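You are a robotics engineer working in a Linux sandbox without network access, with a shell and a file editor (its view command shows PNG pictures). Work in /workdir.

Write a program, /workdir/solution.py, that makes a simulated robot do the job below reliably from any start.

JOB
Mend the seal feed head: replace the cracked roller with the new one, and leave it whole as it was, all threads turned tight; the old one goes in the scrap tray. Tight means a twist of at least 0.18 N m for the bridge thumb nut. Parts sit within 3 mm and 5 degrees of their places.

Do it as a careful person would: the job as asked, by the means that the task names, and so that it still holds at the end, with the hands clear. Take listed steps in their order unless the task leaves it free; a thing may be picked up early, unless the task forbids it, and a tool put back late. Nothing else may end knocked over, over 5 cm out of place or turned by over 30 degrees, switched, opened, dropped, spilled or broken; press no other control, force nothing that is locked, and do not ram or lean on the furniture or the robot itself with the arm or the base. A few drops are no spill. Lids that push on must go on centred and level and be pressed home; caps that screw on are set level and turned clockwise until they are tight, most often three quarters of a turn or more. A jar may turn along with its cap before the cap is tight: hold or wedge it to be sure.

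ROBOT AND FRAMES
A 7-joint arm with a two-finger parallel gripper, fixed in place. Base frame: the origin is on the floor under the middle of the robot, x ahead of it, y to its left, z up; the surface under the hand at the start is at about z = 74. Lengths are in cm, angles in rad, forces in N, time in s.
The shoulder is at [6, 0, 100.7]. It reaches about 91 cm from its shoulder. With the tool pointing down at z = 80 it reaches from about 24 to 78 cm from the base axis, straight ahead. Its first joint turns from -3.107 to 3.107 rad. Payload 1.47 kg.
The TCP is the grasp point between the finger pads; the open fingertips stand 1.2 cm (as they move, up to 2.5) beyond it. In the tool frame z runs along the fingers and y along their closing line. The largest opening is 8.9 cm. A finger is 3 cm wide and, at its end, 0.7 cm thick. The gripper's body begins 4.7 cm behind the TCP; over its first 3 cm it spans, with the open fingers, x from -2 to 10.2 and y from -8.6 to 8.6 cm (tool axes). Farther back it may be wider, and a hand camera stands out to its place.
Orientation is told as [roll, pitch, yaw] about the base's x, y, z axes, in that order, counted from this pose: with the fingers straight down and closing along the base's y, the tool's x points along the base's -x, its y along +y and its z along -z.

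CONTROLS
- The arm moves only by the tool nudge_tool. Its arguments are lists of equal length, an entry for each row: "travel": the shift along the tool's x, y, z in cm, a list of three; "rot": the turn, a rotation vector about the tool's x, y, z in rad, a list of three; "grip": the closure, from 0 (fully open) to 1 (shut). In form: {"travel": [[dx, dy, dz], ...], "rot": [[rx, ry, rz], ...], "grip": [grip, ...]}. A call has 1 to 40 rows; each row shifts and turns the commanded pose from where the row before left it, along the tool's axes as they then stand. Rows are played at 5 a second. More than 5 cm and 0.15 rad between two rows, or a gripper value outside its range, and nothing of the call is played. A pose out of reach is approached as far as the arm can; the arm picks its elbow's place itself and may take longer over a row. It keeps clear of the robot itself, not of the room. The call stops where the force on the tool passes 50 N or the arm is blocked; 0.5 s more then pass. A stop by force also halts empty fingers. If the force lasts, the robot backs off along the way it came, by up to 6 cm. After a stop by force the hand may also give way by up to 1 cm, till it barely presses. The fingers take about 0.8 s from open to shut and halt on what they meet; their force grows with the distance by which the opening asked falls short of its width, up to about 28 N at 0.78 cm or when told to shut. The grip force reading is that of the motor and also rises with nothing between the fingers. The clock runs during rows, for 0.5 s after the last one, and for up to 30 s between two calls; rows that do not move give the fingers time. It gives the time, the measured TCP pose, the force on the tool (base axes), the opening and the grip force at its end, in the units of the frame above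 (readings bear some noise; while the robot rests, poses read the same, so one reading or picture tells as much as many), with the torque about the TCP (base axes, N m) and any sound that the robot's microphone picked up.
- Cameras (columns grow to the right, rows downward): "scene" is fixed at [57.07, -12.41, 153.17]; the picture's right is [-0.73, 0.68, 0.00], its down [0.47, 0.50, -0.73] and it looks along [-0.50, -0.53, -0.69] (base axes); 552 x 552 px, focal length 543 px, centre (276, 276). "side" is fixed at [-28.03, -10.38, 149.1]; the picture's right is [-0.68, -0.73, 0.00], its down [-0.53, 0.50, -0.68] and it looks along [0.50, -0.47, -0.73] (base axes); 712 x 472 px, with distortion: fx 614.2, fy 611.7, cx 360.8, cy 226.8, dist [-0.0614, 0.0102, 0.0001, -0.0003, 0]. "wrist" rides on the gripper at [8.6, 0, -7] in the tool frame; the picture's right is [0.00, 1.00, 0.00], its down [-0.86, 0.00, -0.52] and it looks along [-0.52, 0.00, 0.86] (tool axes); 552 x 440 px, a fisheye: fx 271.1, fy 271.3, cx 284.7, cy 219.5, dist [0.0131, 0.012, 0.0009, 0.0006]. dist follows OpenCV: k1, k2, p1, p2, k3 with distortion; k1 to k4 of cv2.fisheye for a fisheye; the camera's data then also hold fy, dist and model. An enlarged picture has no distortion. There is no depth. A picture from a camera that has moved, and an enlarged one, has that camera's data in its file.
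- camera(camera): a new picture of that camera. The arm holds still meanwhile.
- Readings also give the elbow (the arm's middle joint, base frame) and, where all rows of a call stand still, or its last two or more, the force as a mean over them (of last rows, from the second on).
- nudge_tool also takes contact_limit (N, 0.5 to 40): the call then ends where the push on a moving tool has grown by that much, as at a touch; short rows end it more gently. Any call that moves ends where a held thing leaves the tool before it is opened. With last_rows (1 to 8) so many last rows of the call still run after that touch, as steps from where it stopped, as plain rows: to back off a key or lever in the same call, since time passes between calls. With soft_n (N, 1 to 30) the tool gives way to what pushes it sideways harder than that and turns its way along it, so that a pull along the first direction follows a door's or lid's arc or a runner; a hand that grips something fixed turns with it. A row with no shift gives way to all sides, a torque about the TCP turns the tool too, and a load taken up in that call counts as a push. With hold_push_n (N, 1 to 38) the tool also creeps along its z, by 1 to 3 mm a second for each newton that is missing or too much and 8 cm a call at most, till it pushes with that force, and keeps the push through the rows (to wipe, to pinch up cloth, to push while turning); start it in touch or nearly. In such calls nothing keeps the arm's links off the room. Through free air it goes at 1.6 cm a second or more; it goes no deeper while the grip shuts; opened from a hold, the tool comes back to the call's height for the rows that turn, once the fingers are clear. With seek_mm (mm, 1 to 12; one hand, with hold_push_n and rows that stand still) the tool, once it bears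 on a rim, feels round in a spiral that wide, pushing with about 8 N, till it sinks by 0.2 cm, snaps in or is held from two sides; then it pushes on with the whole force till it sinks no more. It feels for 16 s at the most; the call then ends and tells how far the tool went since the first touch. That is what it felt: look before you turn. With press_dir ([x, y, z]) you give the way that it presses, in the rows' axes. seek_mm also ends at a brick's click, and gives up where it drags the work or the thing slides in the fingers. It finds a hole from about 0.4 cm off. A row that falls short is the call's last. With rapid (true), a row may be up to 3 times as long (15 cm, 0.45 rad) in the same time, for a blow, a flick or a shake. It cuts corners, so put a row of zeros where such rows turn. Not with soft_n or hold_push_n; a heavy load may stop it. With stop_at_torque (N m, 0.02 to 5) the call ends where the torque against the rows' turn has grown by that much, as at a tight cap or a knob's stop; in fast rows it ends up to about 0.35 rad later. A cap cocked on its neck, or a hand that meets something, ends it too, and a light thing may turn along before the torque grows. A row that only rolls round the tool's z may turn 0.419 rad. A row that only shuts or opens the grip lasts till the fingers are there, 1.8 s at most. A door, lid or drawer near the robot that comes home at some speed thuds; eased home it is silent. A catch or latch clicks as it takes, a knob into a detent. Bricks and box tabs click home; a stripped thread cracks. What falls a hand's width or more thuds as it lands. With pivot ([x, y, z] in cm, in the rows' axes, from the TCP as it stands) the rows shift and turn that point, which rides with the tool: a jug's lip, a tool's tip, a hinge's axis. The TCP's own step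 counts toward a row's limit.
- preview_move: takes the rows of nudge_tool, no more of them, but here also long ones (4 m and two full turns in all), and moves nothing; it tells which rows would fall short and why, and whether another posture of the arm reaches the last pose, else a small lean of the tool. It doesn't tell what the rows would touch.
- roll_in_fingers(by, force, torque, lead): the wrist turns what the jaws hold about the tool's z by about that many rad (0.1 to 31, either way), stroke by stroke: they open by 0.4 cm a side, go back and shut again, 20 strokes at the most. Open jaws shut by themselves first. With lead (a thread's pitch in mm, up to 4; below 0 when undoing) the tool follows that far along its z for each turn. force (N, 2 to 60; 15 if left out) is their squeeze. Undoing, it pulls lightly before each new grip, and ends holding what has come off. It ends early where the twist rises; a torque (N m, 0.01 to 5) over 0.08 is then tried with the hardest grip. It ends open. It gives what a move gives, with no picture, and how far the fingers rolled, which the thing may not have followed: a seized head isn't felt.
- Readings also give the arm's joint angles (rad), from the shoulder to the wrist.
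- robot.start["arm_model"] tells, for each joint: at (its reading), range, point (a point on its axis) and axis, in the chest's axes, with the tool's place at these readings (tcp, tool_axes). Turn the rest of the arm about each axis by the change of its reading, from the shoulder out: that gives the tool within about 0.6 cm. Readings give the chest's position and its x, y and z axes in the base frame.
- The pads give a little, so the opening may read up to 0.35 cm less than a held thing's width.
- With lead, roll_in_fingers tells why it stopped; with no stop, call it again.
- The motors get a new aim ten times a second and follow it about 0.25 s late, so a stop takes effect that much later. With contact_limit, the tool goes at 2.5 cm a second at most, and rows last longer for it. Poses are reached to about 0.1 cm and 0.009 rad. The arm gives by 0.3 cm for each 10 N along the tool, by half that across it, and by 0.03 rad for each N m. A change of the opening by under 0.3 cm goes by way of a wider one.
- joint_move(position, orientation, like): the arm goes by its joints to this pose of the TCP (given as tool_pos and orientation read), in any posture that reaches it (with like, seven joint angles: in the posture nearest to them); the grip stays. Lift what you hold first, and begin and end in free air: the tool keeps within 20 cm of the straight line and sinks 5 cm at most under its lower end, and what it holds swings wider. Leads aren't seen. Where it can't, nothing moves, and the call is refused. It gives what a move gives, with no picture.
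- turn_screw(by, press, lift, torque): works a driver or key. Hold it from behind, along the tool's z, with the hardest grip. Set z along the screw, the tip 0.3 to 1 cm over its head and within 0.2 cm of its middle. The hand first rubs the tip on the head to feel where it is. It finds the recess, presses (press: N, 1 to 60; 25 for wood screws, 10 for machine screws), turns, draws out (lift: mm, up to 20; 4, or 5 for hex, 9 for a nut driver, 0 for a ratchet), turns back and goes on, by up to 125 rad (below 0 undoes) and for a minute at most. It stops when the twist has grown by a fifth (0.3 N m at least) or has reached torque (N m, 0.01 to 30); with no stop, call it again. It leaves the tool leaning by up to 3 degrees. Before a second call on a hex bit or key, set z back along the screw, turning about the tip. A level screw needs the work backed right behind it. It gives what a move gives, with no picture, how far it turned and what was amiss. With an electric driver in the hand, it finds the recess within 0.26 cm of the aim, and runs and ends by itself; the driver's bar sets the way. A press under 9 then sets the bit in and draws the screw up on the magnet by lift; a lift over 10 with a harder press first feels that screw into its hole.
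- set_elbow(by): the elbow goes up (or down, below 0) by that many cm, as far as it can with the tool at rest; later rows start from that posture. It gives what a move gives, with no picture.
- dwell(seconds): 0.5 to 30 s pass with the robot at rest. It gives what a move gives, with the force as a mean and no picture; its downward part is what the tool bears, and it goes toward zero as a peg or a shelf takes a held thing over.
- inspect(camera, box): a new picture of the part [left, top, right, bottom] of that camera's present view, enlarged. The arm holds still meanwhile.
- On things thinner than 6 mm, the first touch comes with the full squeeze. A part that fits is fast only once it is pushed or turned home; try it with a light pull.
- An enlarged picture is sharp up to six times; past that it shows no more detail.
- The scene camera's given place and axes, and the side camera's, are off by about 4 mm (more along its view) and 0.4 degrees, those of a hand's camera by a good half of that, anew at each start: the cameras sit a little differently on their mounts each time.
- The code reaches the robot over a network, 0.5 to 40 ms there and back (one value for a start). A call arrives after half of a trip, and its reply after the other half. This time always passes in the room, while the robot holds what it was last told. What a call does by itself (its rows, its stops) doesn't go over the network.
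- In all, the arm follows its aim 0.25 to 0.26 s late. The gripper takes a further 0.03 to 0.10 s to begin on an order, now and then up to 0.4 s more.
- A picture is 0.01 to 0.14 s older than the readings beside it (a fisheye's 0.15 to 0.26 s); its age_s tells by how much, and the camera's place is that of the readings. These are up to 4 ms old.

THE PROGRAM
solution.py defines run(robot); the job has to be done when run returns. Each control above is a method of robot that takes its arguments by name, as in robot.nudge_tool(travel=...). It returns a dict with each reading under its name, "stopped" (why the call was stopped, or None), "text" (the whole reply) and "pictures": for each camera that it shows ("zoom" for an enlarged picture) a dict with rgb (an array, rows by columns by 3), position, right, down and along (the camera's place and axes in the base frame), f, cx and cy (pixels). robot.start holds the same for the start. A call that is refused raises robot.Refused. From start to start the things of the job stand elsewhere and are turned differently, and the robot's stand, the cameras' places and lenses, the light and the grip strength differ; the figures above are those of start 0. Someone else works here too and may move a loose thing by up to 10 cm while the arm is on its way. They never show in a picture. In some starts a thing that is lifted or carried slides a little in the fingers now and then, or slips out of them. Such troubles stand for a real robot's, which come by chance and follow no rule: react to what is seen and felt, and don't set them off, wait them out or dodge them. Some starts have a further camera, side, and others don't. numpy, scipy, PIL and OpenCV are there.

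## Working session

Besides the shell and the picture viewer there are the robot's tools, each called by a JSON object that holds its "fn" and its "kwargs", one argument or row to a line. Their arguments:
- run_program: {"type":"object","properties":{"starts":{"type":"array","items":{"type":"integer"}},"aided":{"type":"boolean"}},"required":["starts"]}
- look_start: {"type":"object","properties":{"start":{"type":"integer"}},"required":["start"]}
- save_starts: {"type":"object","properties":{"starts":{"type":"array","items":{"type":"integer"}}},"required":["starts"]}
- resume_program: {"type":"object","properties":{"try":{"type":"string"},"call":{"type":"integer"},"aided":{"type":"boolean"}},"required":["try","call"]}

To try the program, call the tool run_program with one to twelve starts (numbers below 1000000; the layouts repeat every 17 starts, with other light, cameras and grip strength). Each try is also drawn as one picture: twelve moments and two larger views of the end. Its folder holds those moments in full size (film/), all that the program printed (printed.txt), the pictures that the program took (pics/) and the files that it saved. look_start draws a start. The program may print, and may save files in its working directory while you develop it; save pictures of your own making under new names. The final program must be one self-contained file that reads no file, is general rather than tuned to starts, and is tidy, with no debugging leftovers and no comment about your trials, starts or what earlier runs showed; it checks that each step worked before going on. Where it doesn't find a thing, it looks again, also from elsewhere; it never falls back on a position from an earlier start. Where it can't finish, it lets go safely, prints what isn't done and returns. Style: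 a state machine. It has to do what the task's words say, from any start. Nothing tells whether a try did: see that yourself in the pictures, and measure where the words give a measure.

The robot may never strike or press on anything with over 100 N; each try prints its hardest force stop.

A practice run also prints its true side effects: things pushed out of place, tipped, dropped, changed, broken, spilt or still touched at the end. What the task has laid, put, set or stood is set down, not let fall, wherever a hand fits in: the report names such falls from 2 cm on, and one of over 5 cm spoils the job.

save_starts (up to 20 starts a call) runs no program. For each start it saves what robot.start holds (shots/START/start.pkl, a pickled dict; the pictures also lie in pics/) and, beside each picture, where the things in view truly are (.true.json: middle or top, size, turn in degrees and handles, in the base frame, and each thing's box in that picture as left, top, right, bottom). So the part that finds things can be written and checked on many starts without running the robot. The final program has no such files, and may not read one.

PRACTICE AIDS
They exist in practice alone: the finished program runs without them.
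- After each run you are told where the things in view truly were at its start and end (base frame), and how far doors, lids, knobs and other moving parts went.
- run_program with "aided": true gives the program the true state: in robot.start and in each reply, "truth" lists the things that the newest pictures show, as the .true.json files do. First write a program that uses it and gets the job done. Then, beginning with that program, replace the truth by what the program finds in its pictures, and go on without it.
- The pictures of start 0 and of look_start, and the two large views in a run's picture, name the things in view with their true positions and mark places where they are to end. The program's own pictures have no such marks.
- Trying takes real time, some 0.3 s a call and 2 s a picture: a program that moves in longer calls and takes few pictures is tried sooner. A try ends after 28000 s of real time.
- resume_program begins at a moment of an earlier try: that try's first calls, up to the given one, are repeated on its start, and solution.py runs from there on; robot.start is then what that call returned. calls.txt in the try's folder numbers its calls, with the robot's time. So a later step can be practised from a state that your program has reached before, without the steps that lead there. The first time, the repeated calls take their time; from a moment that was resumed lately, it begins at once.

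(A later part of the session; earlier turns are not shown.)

```bash
cd /workdir/dev; ls; cat head.py shapes.py
```

```text
aided1.py
aided2.py
arm.py
h.py
head.py
motion.py
shapes.py
t_prev.py
t_torque.py
trims.pkl
view.py
"""Mends the seal feed head: swaps its cracked press roller for the new one.

The head is found in the room cameras and measured with the hand camera. Nuts, bridge and flange come off and
are laid aside, the cracked roller goes in the scrap tray, and the new roller, flange, bridge and nuts go on.
Lengths are in cm, angles in rad, forces in N.
"""
import math
from dataclasses import dataclass
from enum import Enum, auto
from functools import cached_property

import cv2
import numpy as np
from scipy.optimize import least_squares
from scipy.spatial.transform import Rotation

UP = np.array([0.0, 0.0, 1.0])
TOOL_DOWN = np.diag([-1.0, 1.0, -1.0])
FULL_OPENING = 8.9


def wrap(angle):
    return (angle + math.pi) % (2 * math.pi) - math.pi


def heading(angle):
    return np.array([math.cos(angle), math.sin(angle), 0.0])


def at(point, z):
    return np.array([point[0], point[1], z], float)


def gap(a, b):
    return math.hypot(a[0] - b[0], a[1] - b[1])


def gap_to_path(points, start, end):
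    """Level distance of points from the straight path between two places."""
    offsets, span = (points - start)[..., :2], (end - start)[:2]
    share = np.clip(offsets @ span / (span @ span + 1e-9), 0, 1)
    return np.linalg.norm(offsets - share[..., None] * span, axis=-1)


def tool_axes(angles):
    return Rotation.from_euler("xyz", angles).as_matrix() @ TOOL_DOWN


def tool_angles(axes):
    return Rotation.from_matrix(axes @ TOOL_DOWN).as_euler("xyz")


def upright(yaw):
    return tool_axes([0.0, 0.0, yaw])


def tip_reach(opening):
    """How far the fingertips stand beyond the TCP."""
    return float(np.interp(opening, [0, 1.8, 2.7, 3.6, 4.4, 5.3, 6.2, 7.6, 8.9],
                           [2.45, 2.54, 2.52, 2.47, 2.40, 2.25, 2.07, 1.70, 1.25]))


def closure(opening):
    return float(np.clip(1 - opening / FULL_OPENING, 0, 1))


# ---------------------------------------------------------------- poses and shapes

def grid(*axes):
    return np.stack(np.meshgrid(*axes, indexing="ij"), -1).reshape(-1, len(axes))


def unit(vectors):
    return vectors / (np.linalg.norm(vectors, axis=-1, keepdims=True) + 1e-9)


def turn(vector):
    return Rotation.from_rotvec(vector).as_matrix()


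def angle_between(a, b):
    return math.acos(float(np.clip(a @ b, -1, 1)))


class Pose:
    """Place and axes of a rigid thing."""

    def __init__(self, place, axes=np.eye(3)):
        self.place, self.axes = np.array(place, float), np.array(axes, float)

    def __matmul__(self, other):
        return Pose(self.apply(other.place), self.axes @ other.axes)

    def inverse(self):
        return Pose(-self.axes.T @ self.place, self.axes.T)

    def apply(self, points):
        return self.place + np.asarray(points, float) @ self.axes.T

    def local(self, points):
        return (np.asarray(points, float) - self.place) @ self.axes

    def raised(self, by):
        return Pose(self.place + by * UP, self.axes)

    def moved(self, twist):
        return Pose(self.place + twist[:3], turn(twist[3:]) @ self.axes)

    def variants(self, twists, points):
        """Where the points lie after each of many small moves (shift, turn) of this pose."""
        axes = turn(twists[:, 3:]) @ self.axes
        return (self.place + twists[:, :3])[:, None] + points @ axes.transpose(0, 2, 1)

    @property
    def yaw(self):
        return math.atan2(self.axes[1, 0], self.axes[0, 0])


def level(place, yaw=0.0):
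    return Pose(place, turn(yaw * UP))


def circle(radius, z, x=0.0, count=36):
    """Points of a level circle, with their tangents."""
    angles = np.arange(count) * 2 * math.pi / count
    spokes = np.stack([np.cos(angles), np.sin(angles), np.zeros(count)], 1)
    return np.stack([radius * spokes + [x, 0, z], np.cross(UP, spokes)])


def segment(start, end, spacing):
    """Points of a straight edge, with their tangents."""
    span = np.array(end, float) - start
    count = max(2, round(np.linalg.norm(span) / spacing))
    return np.stack([start + np.outer((np.arange(count) + 0.5) / count, span), np.tile(unit(span), (count, 1))])


class Drum:
    def __init__(self, radius, low, high, x=0.0):
        self.radius, self.half = radius, (high - low) / 2
        self.middle = np.array([x, 0, (low + high) / 2])
        self.rims = np.concatenate([circle(radius, low, x), circle(radius, high, x)], 1)
        self.skin = self.rims[0, ::2]

    def excess(self, points):
        offset = points - self.middle
        return np.stack([np.hypot(offset[..., 0], offset[..., 1]) - self.radius,
                         np.abs(offset[..., 2]) - self.half], -1)

    def edges(self, eye):
        side = self.radius * unit(np.cross(UP, eye - self.middle))
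        ends = [self.middle + sign * side for sign in (-1, 1)]
        return [self.rims] + [segment(end - self.half * UP, end + self.half * UP, 0.2) for end in ends]


class Block:
    def __init__(self, low, high):
        self.middle, self.half = np.add(low, high) / 2, np.abs(np.subtract(high, low)) / 2
        corners = self.middle + self.half * grid([-1, 1], [-1, 1], [-1, 1])
        self.sides = [(corners[i], corners[i + bit]) for bit in (1, 2, 4) for i in range(8) if not i & bit]
        self.skin = np.vstack([corners] + [segment(a, b, 2.0)[0] for a, b in self.sides])

    def excess(self, points):
        return np.abs(points - self.middle) - self.half

    def edges(self, eye):
        return [segment(a, b, min(0.45, np.linalg.norm(b - a) / 6)) for a, b in self.sides]


class Shape:
    """A union of drums and blocks, with circles marked on its faces."""

    def __init__(self, pieces, marks=()):
        self.pieces, self.marks = pieces, list(marks)
        self.skin = np.vstack([piece.skin for piece in pieces])
        self.radius = np.linalg.norm(self.skin, axis=1).max()

    def distance(self, points):
        """Signed distance of points, given in the shape's own frame."""
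        nearest = np.inf
        for piece in self.pieces:
            excess = piece.excess(points)
            nearest = np.minimum(nearest, np.linalg.norm(np.maximum(excess, 0), axis=-1)
                                 + np.minimum(excess.max(-1), 0))
        return nearest

    def edges(self, pose, view):
        """The edge points and tangents that a view shows, unhidden by the shape itself and by the view's screens."""
        eye = pose.local(view.origin)
        edges = np.concatenate(self.marks + [edge for piece in self.pieces for edge in piece.edges(eye)], 1)
        sight = edges[0][:, None] + unit(eye - edges[0])[:, None] * np.arange(0.08, 7, 0.12)[:, None]
        clear = self.distance(sight).min(1) > -0.012
        for shape, place in view.screens:
            clear &= shape.distance(place.local(pose.apply(sight))).min(1) > 0
        return edges[:, clear & view.shows(pose.apply(edges[0]))]


def separation(shape, pose, other, place):
    """The gap between two placed shapes; below zero where they overlap."""
    return min(shape.distance(pose.local(place.apply(other.skin))).min(),
               other.distance(place.local(pose.apply(shape.skin))).min())


def both_faces(radius, z, x=0.0):
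    return [circle(radius, z, x), circle(radius, -z, x)]


def hand_shape(opening):
    """Fingers, their links, the gripper's body and the camera, in the tool frame."""
    tip, half = tip_reach(opening), opening / 2
    pieces = [Block((-2.4, -5.2, -9), (2.4, 5.2, -4.7)), Block((-4.2, -5.5, -22), (4.2, 5.5, -9)),
              Block((-6.2, -2, -14), (8.5, 2, -9)), Block((7.3, -1.8, -10.5), (11.7, 1.8, -5.8))]
    for side in (-1, 1):
        pieces += [Block((-1.5, side * half, tip - 1.6), (1.5, side * (half + 0.75), tip)),
                   Block((-1.5, side * half, tip - 4.4), (1.5, side * (half + 1.6), tip - 1.6)),
                   Block((-1.8, side * (half + 0.6), -8), (1.8, side * (half + 4.1), tip - 4.4))]
    return Shape(pieces)


# Things in their own frames. Parts count z from their middle, the rest from the table.
AXLE_X, STUD_X = 2.5, 7.8
PLATE_TOP, BRIDGE_TOP, AXLE_TOP, STUD_TOP = 3.2, 8.3, 8.2, 9.5
ROLLER = Shape([Drum(2.49, -1.03, 1.03), Drum(2.34, -1.2, 1.2)], both_faces(0.46, 1.19) + both_faces(1.14, 1.2))
FLANGE = Shape([Drum(2.79, -0.6, -0.32), Drum(1.06, -0.34, 0.6)], both_faces(0.46, 0.6))
NUT = Shape([Drum(1.28, -0.2, 0.79), Drum(0.75, -0.8, -0.18)], both_faces(0.38, 0.8))
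BRIDGE = Shape([Block((-9, -1.2, -0.5), (9, 1.2, 0.5))],
               [mark for side in (-1, 1)
                for mark in both_faces(0.48, 0.5, side * AXLE_X) + both_faces(0.4, 0.5, side * STUD_X)])
HOLE = Shape([Drum(0.48, -0.01, 0)])
FITTINGS = Shape([Drum(1.8, 3.2, 7.1, -AXLE_X)]
                 + [piece for side in (-1, 1)
                    for piece in (Drum(0.85, 3.2, 7.3, side * STUD_X), Drum(0.3, 7.3, STUD_TOP, side * STUD_X),
                                  Drum(0.33, 3.2, AXLE_TOP, side * AXLE_X))])
BASE = Shape([Block((-7, -5, 0), (7, 5, 0.9))])
PLATE = Shape([Block((-9.4, -3.55, 2.4), (9.4, 3.55, PLATE_TOP))])
HEAD = Shape(BASE.pieces + PLATE.pieces + FITTINGS.pieces)
TRAY_FLOOR = 0.4
TRAY = Shape([Block((-6.8, -5.3, 0), (6.8, 5.3, TRAY_FLOOR))]
             + [wall for side in (-1, 1) for wall in (Block((side * 6.6, -5.5, 0), (side * 7, 5.5, 3)),
                                                      Block((-7, side * 5.1, 0), (7, side * 5.5, 3)))])
LEAFLET_LEAN = math.radians(62)
LEAFLET = Shape([Block((-22, 0, -7), (22, 30, 0))])
```

```bash
cd /workdir/dev; cat view.py
```

```text
# ---------------------------------------------------------------- pictures

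TABLE, WHITE, BLACK, NAVY, BLUE, ORANGE, BROWN, RED = range(1, 9)
SLIDES = np.eye(6)[:2]
SHIFTS = np.eye(6)[:3]


class View:
    """A picture with its camera; `trim` (shift, turn) corrects the camera's seat on its mount."""

    def __init__(self, picture, trim=np.zeros(6), table_hue=None):
        self.picture, self.table_hue = picture, table_hue
        frame = np.column_stack([picture[name] for name in ("right", "down", "along")])
        self.origin = np.array(picture["position"], float) + frame @ trim[:3]
        self.frame = frame @ turn(trim[3:])
        self.focal = np.array([picture["f"], picture.get("fy") or picture["f"]], float)
        self.centre = np.array([picture["cx"], picture["cy"]], float) - 0.5
        self.size = np.array(picture["rgb"].shape[1::-1])
        self.fisheye = picture.get("model") == "fisheye"
        k = np.zeros(5) if picture.get("dist") is None else picture["dist"]
        self.lens = [k[3], k[2], k[1], k[0], 1] if self.fisheye else [k[4], k[1], k[0], 1]
        self.hidden = np.zeros(picture["rgb"].shape[:2], bool)
        self.screens = []
        self.blurred = {}

    def pixels(self, points):
        local = (np.asarray(points, float) - self.origin) @ self.frame
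        flat, depth = local[..., :2], local[..., 2:]
        radius = np.linalg.norm(flat, axis=-1, keepdims=True) + 1e-9
        spread = np.arctan2(radius, depth) if self.fisheye else radius / np.maximum(depth, 1e-3)
        bent = spread * np.polyval(self.lens, np.minimum(spread ** 2, 2.0))
        return np.clip(self.centre + self.focal * flat / radius * bent, -3000, 3000)

    def shows(self, points):
        pixels = self.pixels(points)
        return ((pixels > 2) & (pixels < self.size - 3)).all(-1)

    def scale(self, point):
        """Pixels per cm near a point."""
        return self.focal[0] / np.linalg.norm(point - self.origin)

    def sample(self, image, points, outside=0.0):
        pixels = self.pixels(points).astype(np.float32)
        count = pixels.size // 2
        sheet = np.resize(pixels, (count // 1000 + 1, 1000, 2))
        values = cv2.remap(np.asarray(image, np.float32), sheet, None, cv2.INTER_LINEAR, borderValue=(outside,) * 3)
        return values.reshape(sheet.size // 2, -1)[:count].reshape(pixels.shape[:-1] + image.shape[2:])

    def contrast(self, points, tangents, width):
        """Strength, from 0 to 1, of the picture's edges along model edges."""
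        blur = round(max(0.7 * width * self.scale(points.reshape(-1, 3).mean(0)), 0.7) * 4) / 4
        if blur not in self.blurred:
            self.blurred[blur] = cv2.GaussianBlur(np.log(self.picture["rgb"].astype(np.float32) + 25), (0, 0), blur)
        across = width * unit(np.cross(tangents, points - self.origin))
        sides = [self.sample(self.blurred[blur], points + sign * across, np.nan) for sign in (-1, 1)]
        step = np.nan_to_num(np.linalg.norm(sides[0] - sides[1], axis=-1))
        return step / (step + 0.25)

    def silhouette(self, shape, pose, shrink=1):
        mask = np.zeros(tuple(self.size[::-1] // shrink), np.uint8)
        for piece in shape.pieces:
            pixels = (self.pixels(pose.apply(piece.skin)) + 0.5) / shrink - 0.5
            cv2.fillConvexPoly(mask, cv2.convexHull(np.round(pixels * 8).astype(np.int32)), 1, shift=3)
        return mask

    @cached_property
    def hues(self):
        """Per pixel: log of red over green, log of blue over green, log of green."""
        image = np.log(cv2.GaussianBlur(self.picture["rgb"].astype(np.float32), (0, 0), 0.8) + 8)
        return np.stack([image[..., 0] - image[..., 1], image[..., 2] - image[..., 1], image[..., 1]], -1)

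    def common_hue(self, guess=None):
        """The hue that most bright pixels share, near the guess if there is one."""
        hues = self.hues[self.size[1] // 4::3, ::3].reshape(-1, 3)
        hues = hues[hues[:, 2] > math.log(60), :2]
        if guess is None:
            tinted = hues[np.abs(hues).max(1) > 0.13]
            guess = np.median(tinted if len(tinted) > len(hues) / 5 else hues, 0)
        for window in (0.09, 0.06, 0.05):
            near = hues[np.abs(hues - guess).max(1) < window]
            guess = np.median(near, 0) if len(near) > len(hues) / 20 else guess
        return guess

    @cached_property
    def labels(self):
        cast = np.clip(self.table_hue - [0.05, -0.215], -0.07, 0.07)
        red, blue, light = np.moveaxis(self.hues - [*cast, 0], -1, 0)
        offset = self.hues[..., :2] - self.table_hue
        table = (np.abs(offset[..., 0]) < 0.075) & (np.abs(offset[..., 1]) < 0.07)
        light = light - (np.median(light[table]) if table.mean() > 0.03 else math.log(160))
        grey = (np.abs(red) < 0.14) & (blue > -0.2) & (blue < 0.16)
        return np.select(
            [table & (light > -0.8),
             (red < -0.5) & (blue > 0.4),
             (red > 0.36) & (blue < -0.52),
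             (red > 0.68) & (blue > -0.4),
             (red > 0.2) & (blue < -0.2) & (light < -0.4),
             (red < -0.14) & (blue > 0.08),
             grey & (light > -0.5),
             grey],
            [TABLE, BLUE, ORANGE, RED, BROWN, NAVY, WHITE, BLACK], 0)

    def mask(self, colour):
        """Pixels of a colour; for rollers with the brass bush that they enclose."""
        mask = (self.labels == colour).astype(np.uint8)
        if colour in (ORANGE, BROWN):
            mask = cv2.morphologyEx(mask, cv2.MORPH_OPEN, np.ones((3, 3), np.uint8))
            outlines = cv2.findContours(mask, cv2.RETR_EXTERNAL, cv2.CHAIN_APPROX_SIMPLE)[0]
            cv2.drawContours(mask, outlines, -1, 1, cv2.FILLED)
        return mask * ~self.hidden

    def evidence(self, colour):
        """Per pixel, how much it speaks for (1) or against (-1) a thing of this colour lying there."""
        against = np.where(np.isin(self.labels, (TABLE, NAVY, RED)), -1.0, -0.3)
        return (np.where(self.mask(colour), 1.0, against) * ~self.hidden).astype(np.float32)

    def hide(self, mask, colours=None):
        """Leaves a part of the picture, or some colours in it, out of account."""
        mask = cv2.dilate(mask, np.ones((5, 5), np.uint8)).astype(bool)
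        self.hidden = self.hidden | (mask if colours is None else mask & np.isin(self.labels, colours))


def climb(score, twist, moves, step):
    """Follows the score uphill, in steps along the allowed moves and their pairs."""
    steps = grid(*[[0, -1, 1]] * len(moves))
    around = step * steps[np.abs(steps).sum(1) <= 2] @ moves
    for _ in range(15):
        scores = score(twist + around)
        if scores.argmax() == 0:
            break
        twist = twist + around[scores.argmax()]
    return twist, scores.max()


def fit_edges(views, shape, pose, moves, reach):
    """The pose near the given one whose edges match the pictures best, and how well (0 to 1)."""
    edges = [shape.edges(pose, view) for view in views]
    total = sum(edge.shape[1] for edge in edges)
    if total < 20:
        return pose, 0.0

    def scorer(width):
        def score(twists):
            match = np.zeros(len(twists))
            for view, (points, tangents) in zip(views, edges):
                if len(points):
                    match += view.contrast(pose.variants(twists, points), tangents @ pose.axes.T, width).sum(1)
            return match / total
        return score

    count = min(math.ceil(reach / 0.12), int(2500 ** (1 / len(moves)) / 2))
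    twists = grid(*[np.linspace(-reach, reach, 2 * count + 1)] * len(moves)) @ moves
    results = []
    for twist in twists[np.argsort(-scorer(max(0.09, 0.6 * reach / count))(twists))[:4]]:
        for width, step in ((0.08, 0.06), (0.045, 0.03), (0.03, 0.012)):
            twist, score = climb(scorer(width), twist, moves, step)
        results.append((score, twist))
    score, twist = max(results, key=lambda result: result[0])
    return pose.moved(twist), score


def fit_region(views, shape, colour, poses, moves, keep=4):
    """Of these poses, the few that cover the colour best once nudged; each with its cover (-1 to 1)."""
    shrink = [max(1, int(view.scale(poses[0].place) / 12)) for view in views]
    evidence = [cv2.resize(view.evidence(colour), tuple(view.size // by), interpolation=cv2.INTER_AREA)
                for view, by in zip(views, shrink)]

    def tally(pose):
        masks = [view.silhouette(shape, pose, by).view(bool) for view, by in zip(views, shrink)]
        inside = np.concatenate([image[mask] for image, mask in zip(evidence, masks)])
        return inside.sum(), np.count_nonzero(inside)

    results = []
    for pose in sorted(poses, key=lambda pose: -tally(pose)[0])[:keep]:
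        twist = np.zeros(6)
        for step in (0.6, 0.25, 0.1):
            twist, _ = climb(lambda twists: np.array([tally(pose.moved(t))[0] for t in twists]), twist, moves, step)
        covered, area = tally(pose.moved(twist))
        results.append((covered, pose.moved(twist), covered / max(area, 1)))
    return [result[1:] for result in sorted(results, key=lambda result: -result[0])]


def slides_and_yaw(length):
    return np.vstack([SLIDES, np.eye(6)[5] / length])


def plan_points(centre, reach, z, cell):
    ticks = np.arange(-reach, reach, cell)
    return (at(centre, z) + grid(ticks, ticks, [0.0])).reshape(len(ticks), len(ticks), 3)


def patches(view, mask, centre, reach, z, least):
    """Patches of a mask, as they lie on the level z: (pose along the patch, length, area), largest first."""
    points = plan_points(centre, reach, z, 0.3)
    seen = (view.sample(mask, points) > 0.5).astype(np.uint8)
    count, numbers, stats, _ = cv2.connectedComponentsWithStats(
        cv2.morphologyEx(seen, cv2.MORPH_CLOSE, np.ones((3, 3), np.uint8)))
    found = []
    for number in range(1, count):
        area = stats[number, cv2.CC_STAT_AREA] * 0.09
        if area >= least:
            cells = points[numbers == number]
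            spread, axes = np.linalg.eigh(np.cov(cells[:, :2].T))
            found.append((level(cells.mean(0), math.atan2(axes[1, 1], axes[0, 1])), math.sqrt(12 * spread[1]), area))
    return sorted(found, key=lambda patch: -patch[2])


def round_spots(view, mask, centre, reach, z, radius):
    """Places on the level z where the mask fills a disc but not the ring around it: (strength, place)."""
    points = plan_points(centre, reach, z, 0.3)
    span = np.hypot(*np.mgrid[-16:17, -16:17]) * 0.3
    disc, ring = span < 0.9 * radius, (span > radius + 0.8) & (span < radius + 2)
    strength = cv2.filter2D(view.sample(mask, points), -1, disc / disc.sum() - 1.5 * ring / ring.sum())
    peaks = (strength > 0.3) & (strength == cv2.dilate(strength, np.ones((13, 13), np.uint8)))
    return list(zip(strength[peaks], points[peaks]))


def find_heads(view, centre, table):
    """Where a blue bar of the bridge's length lies over the table and not on paper: (strength, pose)."""
    found = []
    for pose, length, area in patches(view, view.mask(BLUE), centre, 90, table + BRIDGE_TOP - 0.3, 12):
        around = level(at(pose.place, table), pose.yaw).apply(circle(1, 0)[0] * [14, 10, 1])
        bare = view.sample(view.mask(TABLE), around).mean()
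        found.append((bare - max(abs(length - 15.5) - 2.5, 0) / 5 - max(area - 70, 0) / 50, pose))
    return [(strength, pose) for strength, pose in found if strength > 0.25]


def find_holes(view, bridge):
    """The bridge's two axle holes (pale tips ringed with blue), in order along it; None if they don't show."""
    cells = grid(np.arange(-7, 7, 0.05), np.arange(-3, 3, 0.05), [0.0])
    points = bridge.apply(cells).reshape(280, 120, 3)
    hues = view.sample(view.hues, points)
    span = np.hypot(*np.mgrid[-16:17, -16:17]) * 0.05
    tip, ring = span < 0.22, (span > 0.55) & (span < 0.8)
    strength = cv2.filter2D(np.clip(hues[..., 1] - hues[..., 0], 0, 0.8), -1, ring / ring.sum() - tip / tip.sum())
    peaks = (strength > 0.45) & (strength == cv2.dilate(strength, np.ones((21, 21), np.uint8)))
    tips = list(zip(strength[peaks], points[peaks]))
    pairs = [(a[0] + b[0], a[1], b[1]) for i, a in enumerate(tips) for b in tips[i + 1:]
             if abs(gap(a[1], b[1]) - 2 * AXLE_X) < 0.6]
    if not pairs:
        return None
    best = max(pairs, key=lambda pair: pair[0])
    return np.array([fit_edges([view], HOLE, Pose(tip), SLIDES, 0.12)[0].place for tip in best[1:]])


def find_leaflet(views, head):
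    """The leaflet's pose (middle of its foot, y up the sheet) from its foot, its corners and its print."""
    lean = turn([LEAFLET_LEAN, 0, 0])
    along = np.linspace(-19.5, 19.5, 10)
    front, margin = grid(along, [-1.8], [0.0]), grid(along, [1.2], [0.0]) @ lean.T
    beside = grid([-25, -22.5, 22.5, 25], [1.2], [0.0]) @ lean.T
    sheet = grid(along[1:-1:2], [6.0, 13.0, 20.0], [0.0]) @ lean.T
    yaw, side, back = grid(np.arange(0, 2 * math.pi, 0.07), np.arange(-27, 28, 3.0), np.arange(6, 36, 1.2)).T
    twists = np.zeros((len(yaw), 6))
    twists[:, 0], twists[:, 1] = side * np.cos(yaw) - back * np.sin(yaw), side * np.sin(yaw) + back * np.cos(yaw)
    twists[:, 5] = yaw
    origin, maps = Pose(head.place), []
    for view in views:
        blur = 2.5 * view.scale(head.place)
        bare, white = (cv2.blur(view.mask(colour).astype(np.float32), (3, 3)) for colour in (TABLE, WHITE))
        ink = (np.abs(cv2.Laplacian(view.hues[..., 2], cv2.CV_32F)) > 0.06).astype(np.float32)
        printed = np.minimum(cv2.GaussianBlur(ink, (0, 0), blur), cv2.GaussianBlur(white, (0, 0), blur))
        maps.append((bare, white, np.minimum(4 * printed, 1) - bare))

    def score(twists):
        total = 0
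        for view, (bare, white, printed) in zip(views, maps):
            def seen(image, points, outside):
                return view.sample(image, origin.variants(twists, points), outside).mean(1)
            total += (seen(bare, front, 0.8) + 1.5 * seen(white - bare, margin, 0.7)
                      + 0.7 * seen(bare, beside, 0.8) + seen(printed, sheet, 0.3))
        return total / len(views)

    twist = twists[score(twists).argmax()]
    for step in (1.5, 0.5):
        twist, strength = climb(score, twist, slides_and_yaw(20), step)
    return origin.moved(twist) @ Pose([0, 0, 0], lean) if strength > 3.0 else None
```

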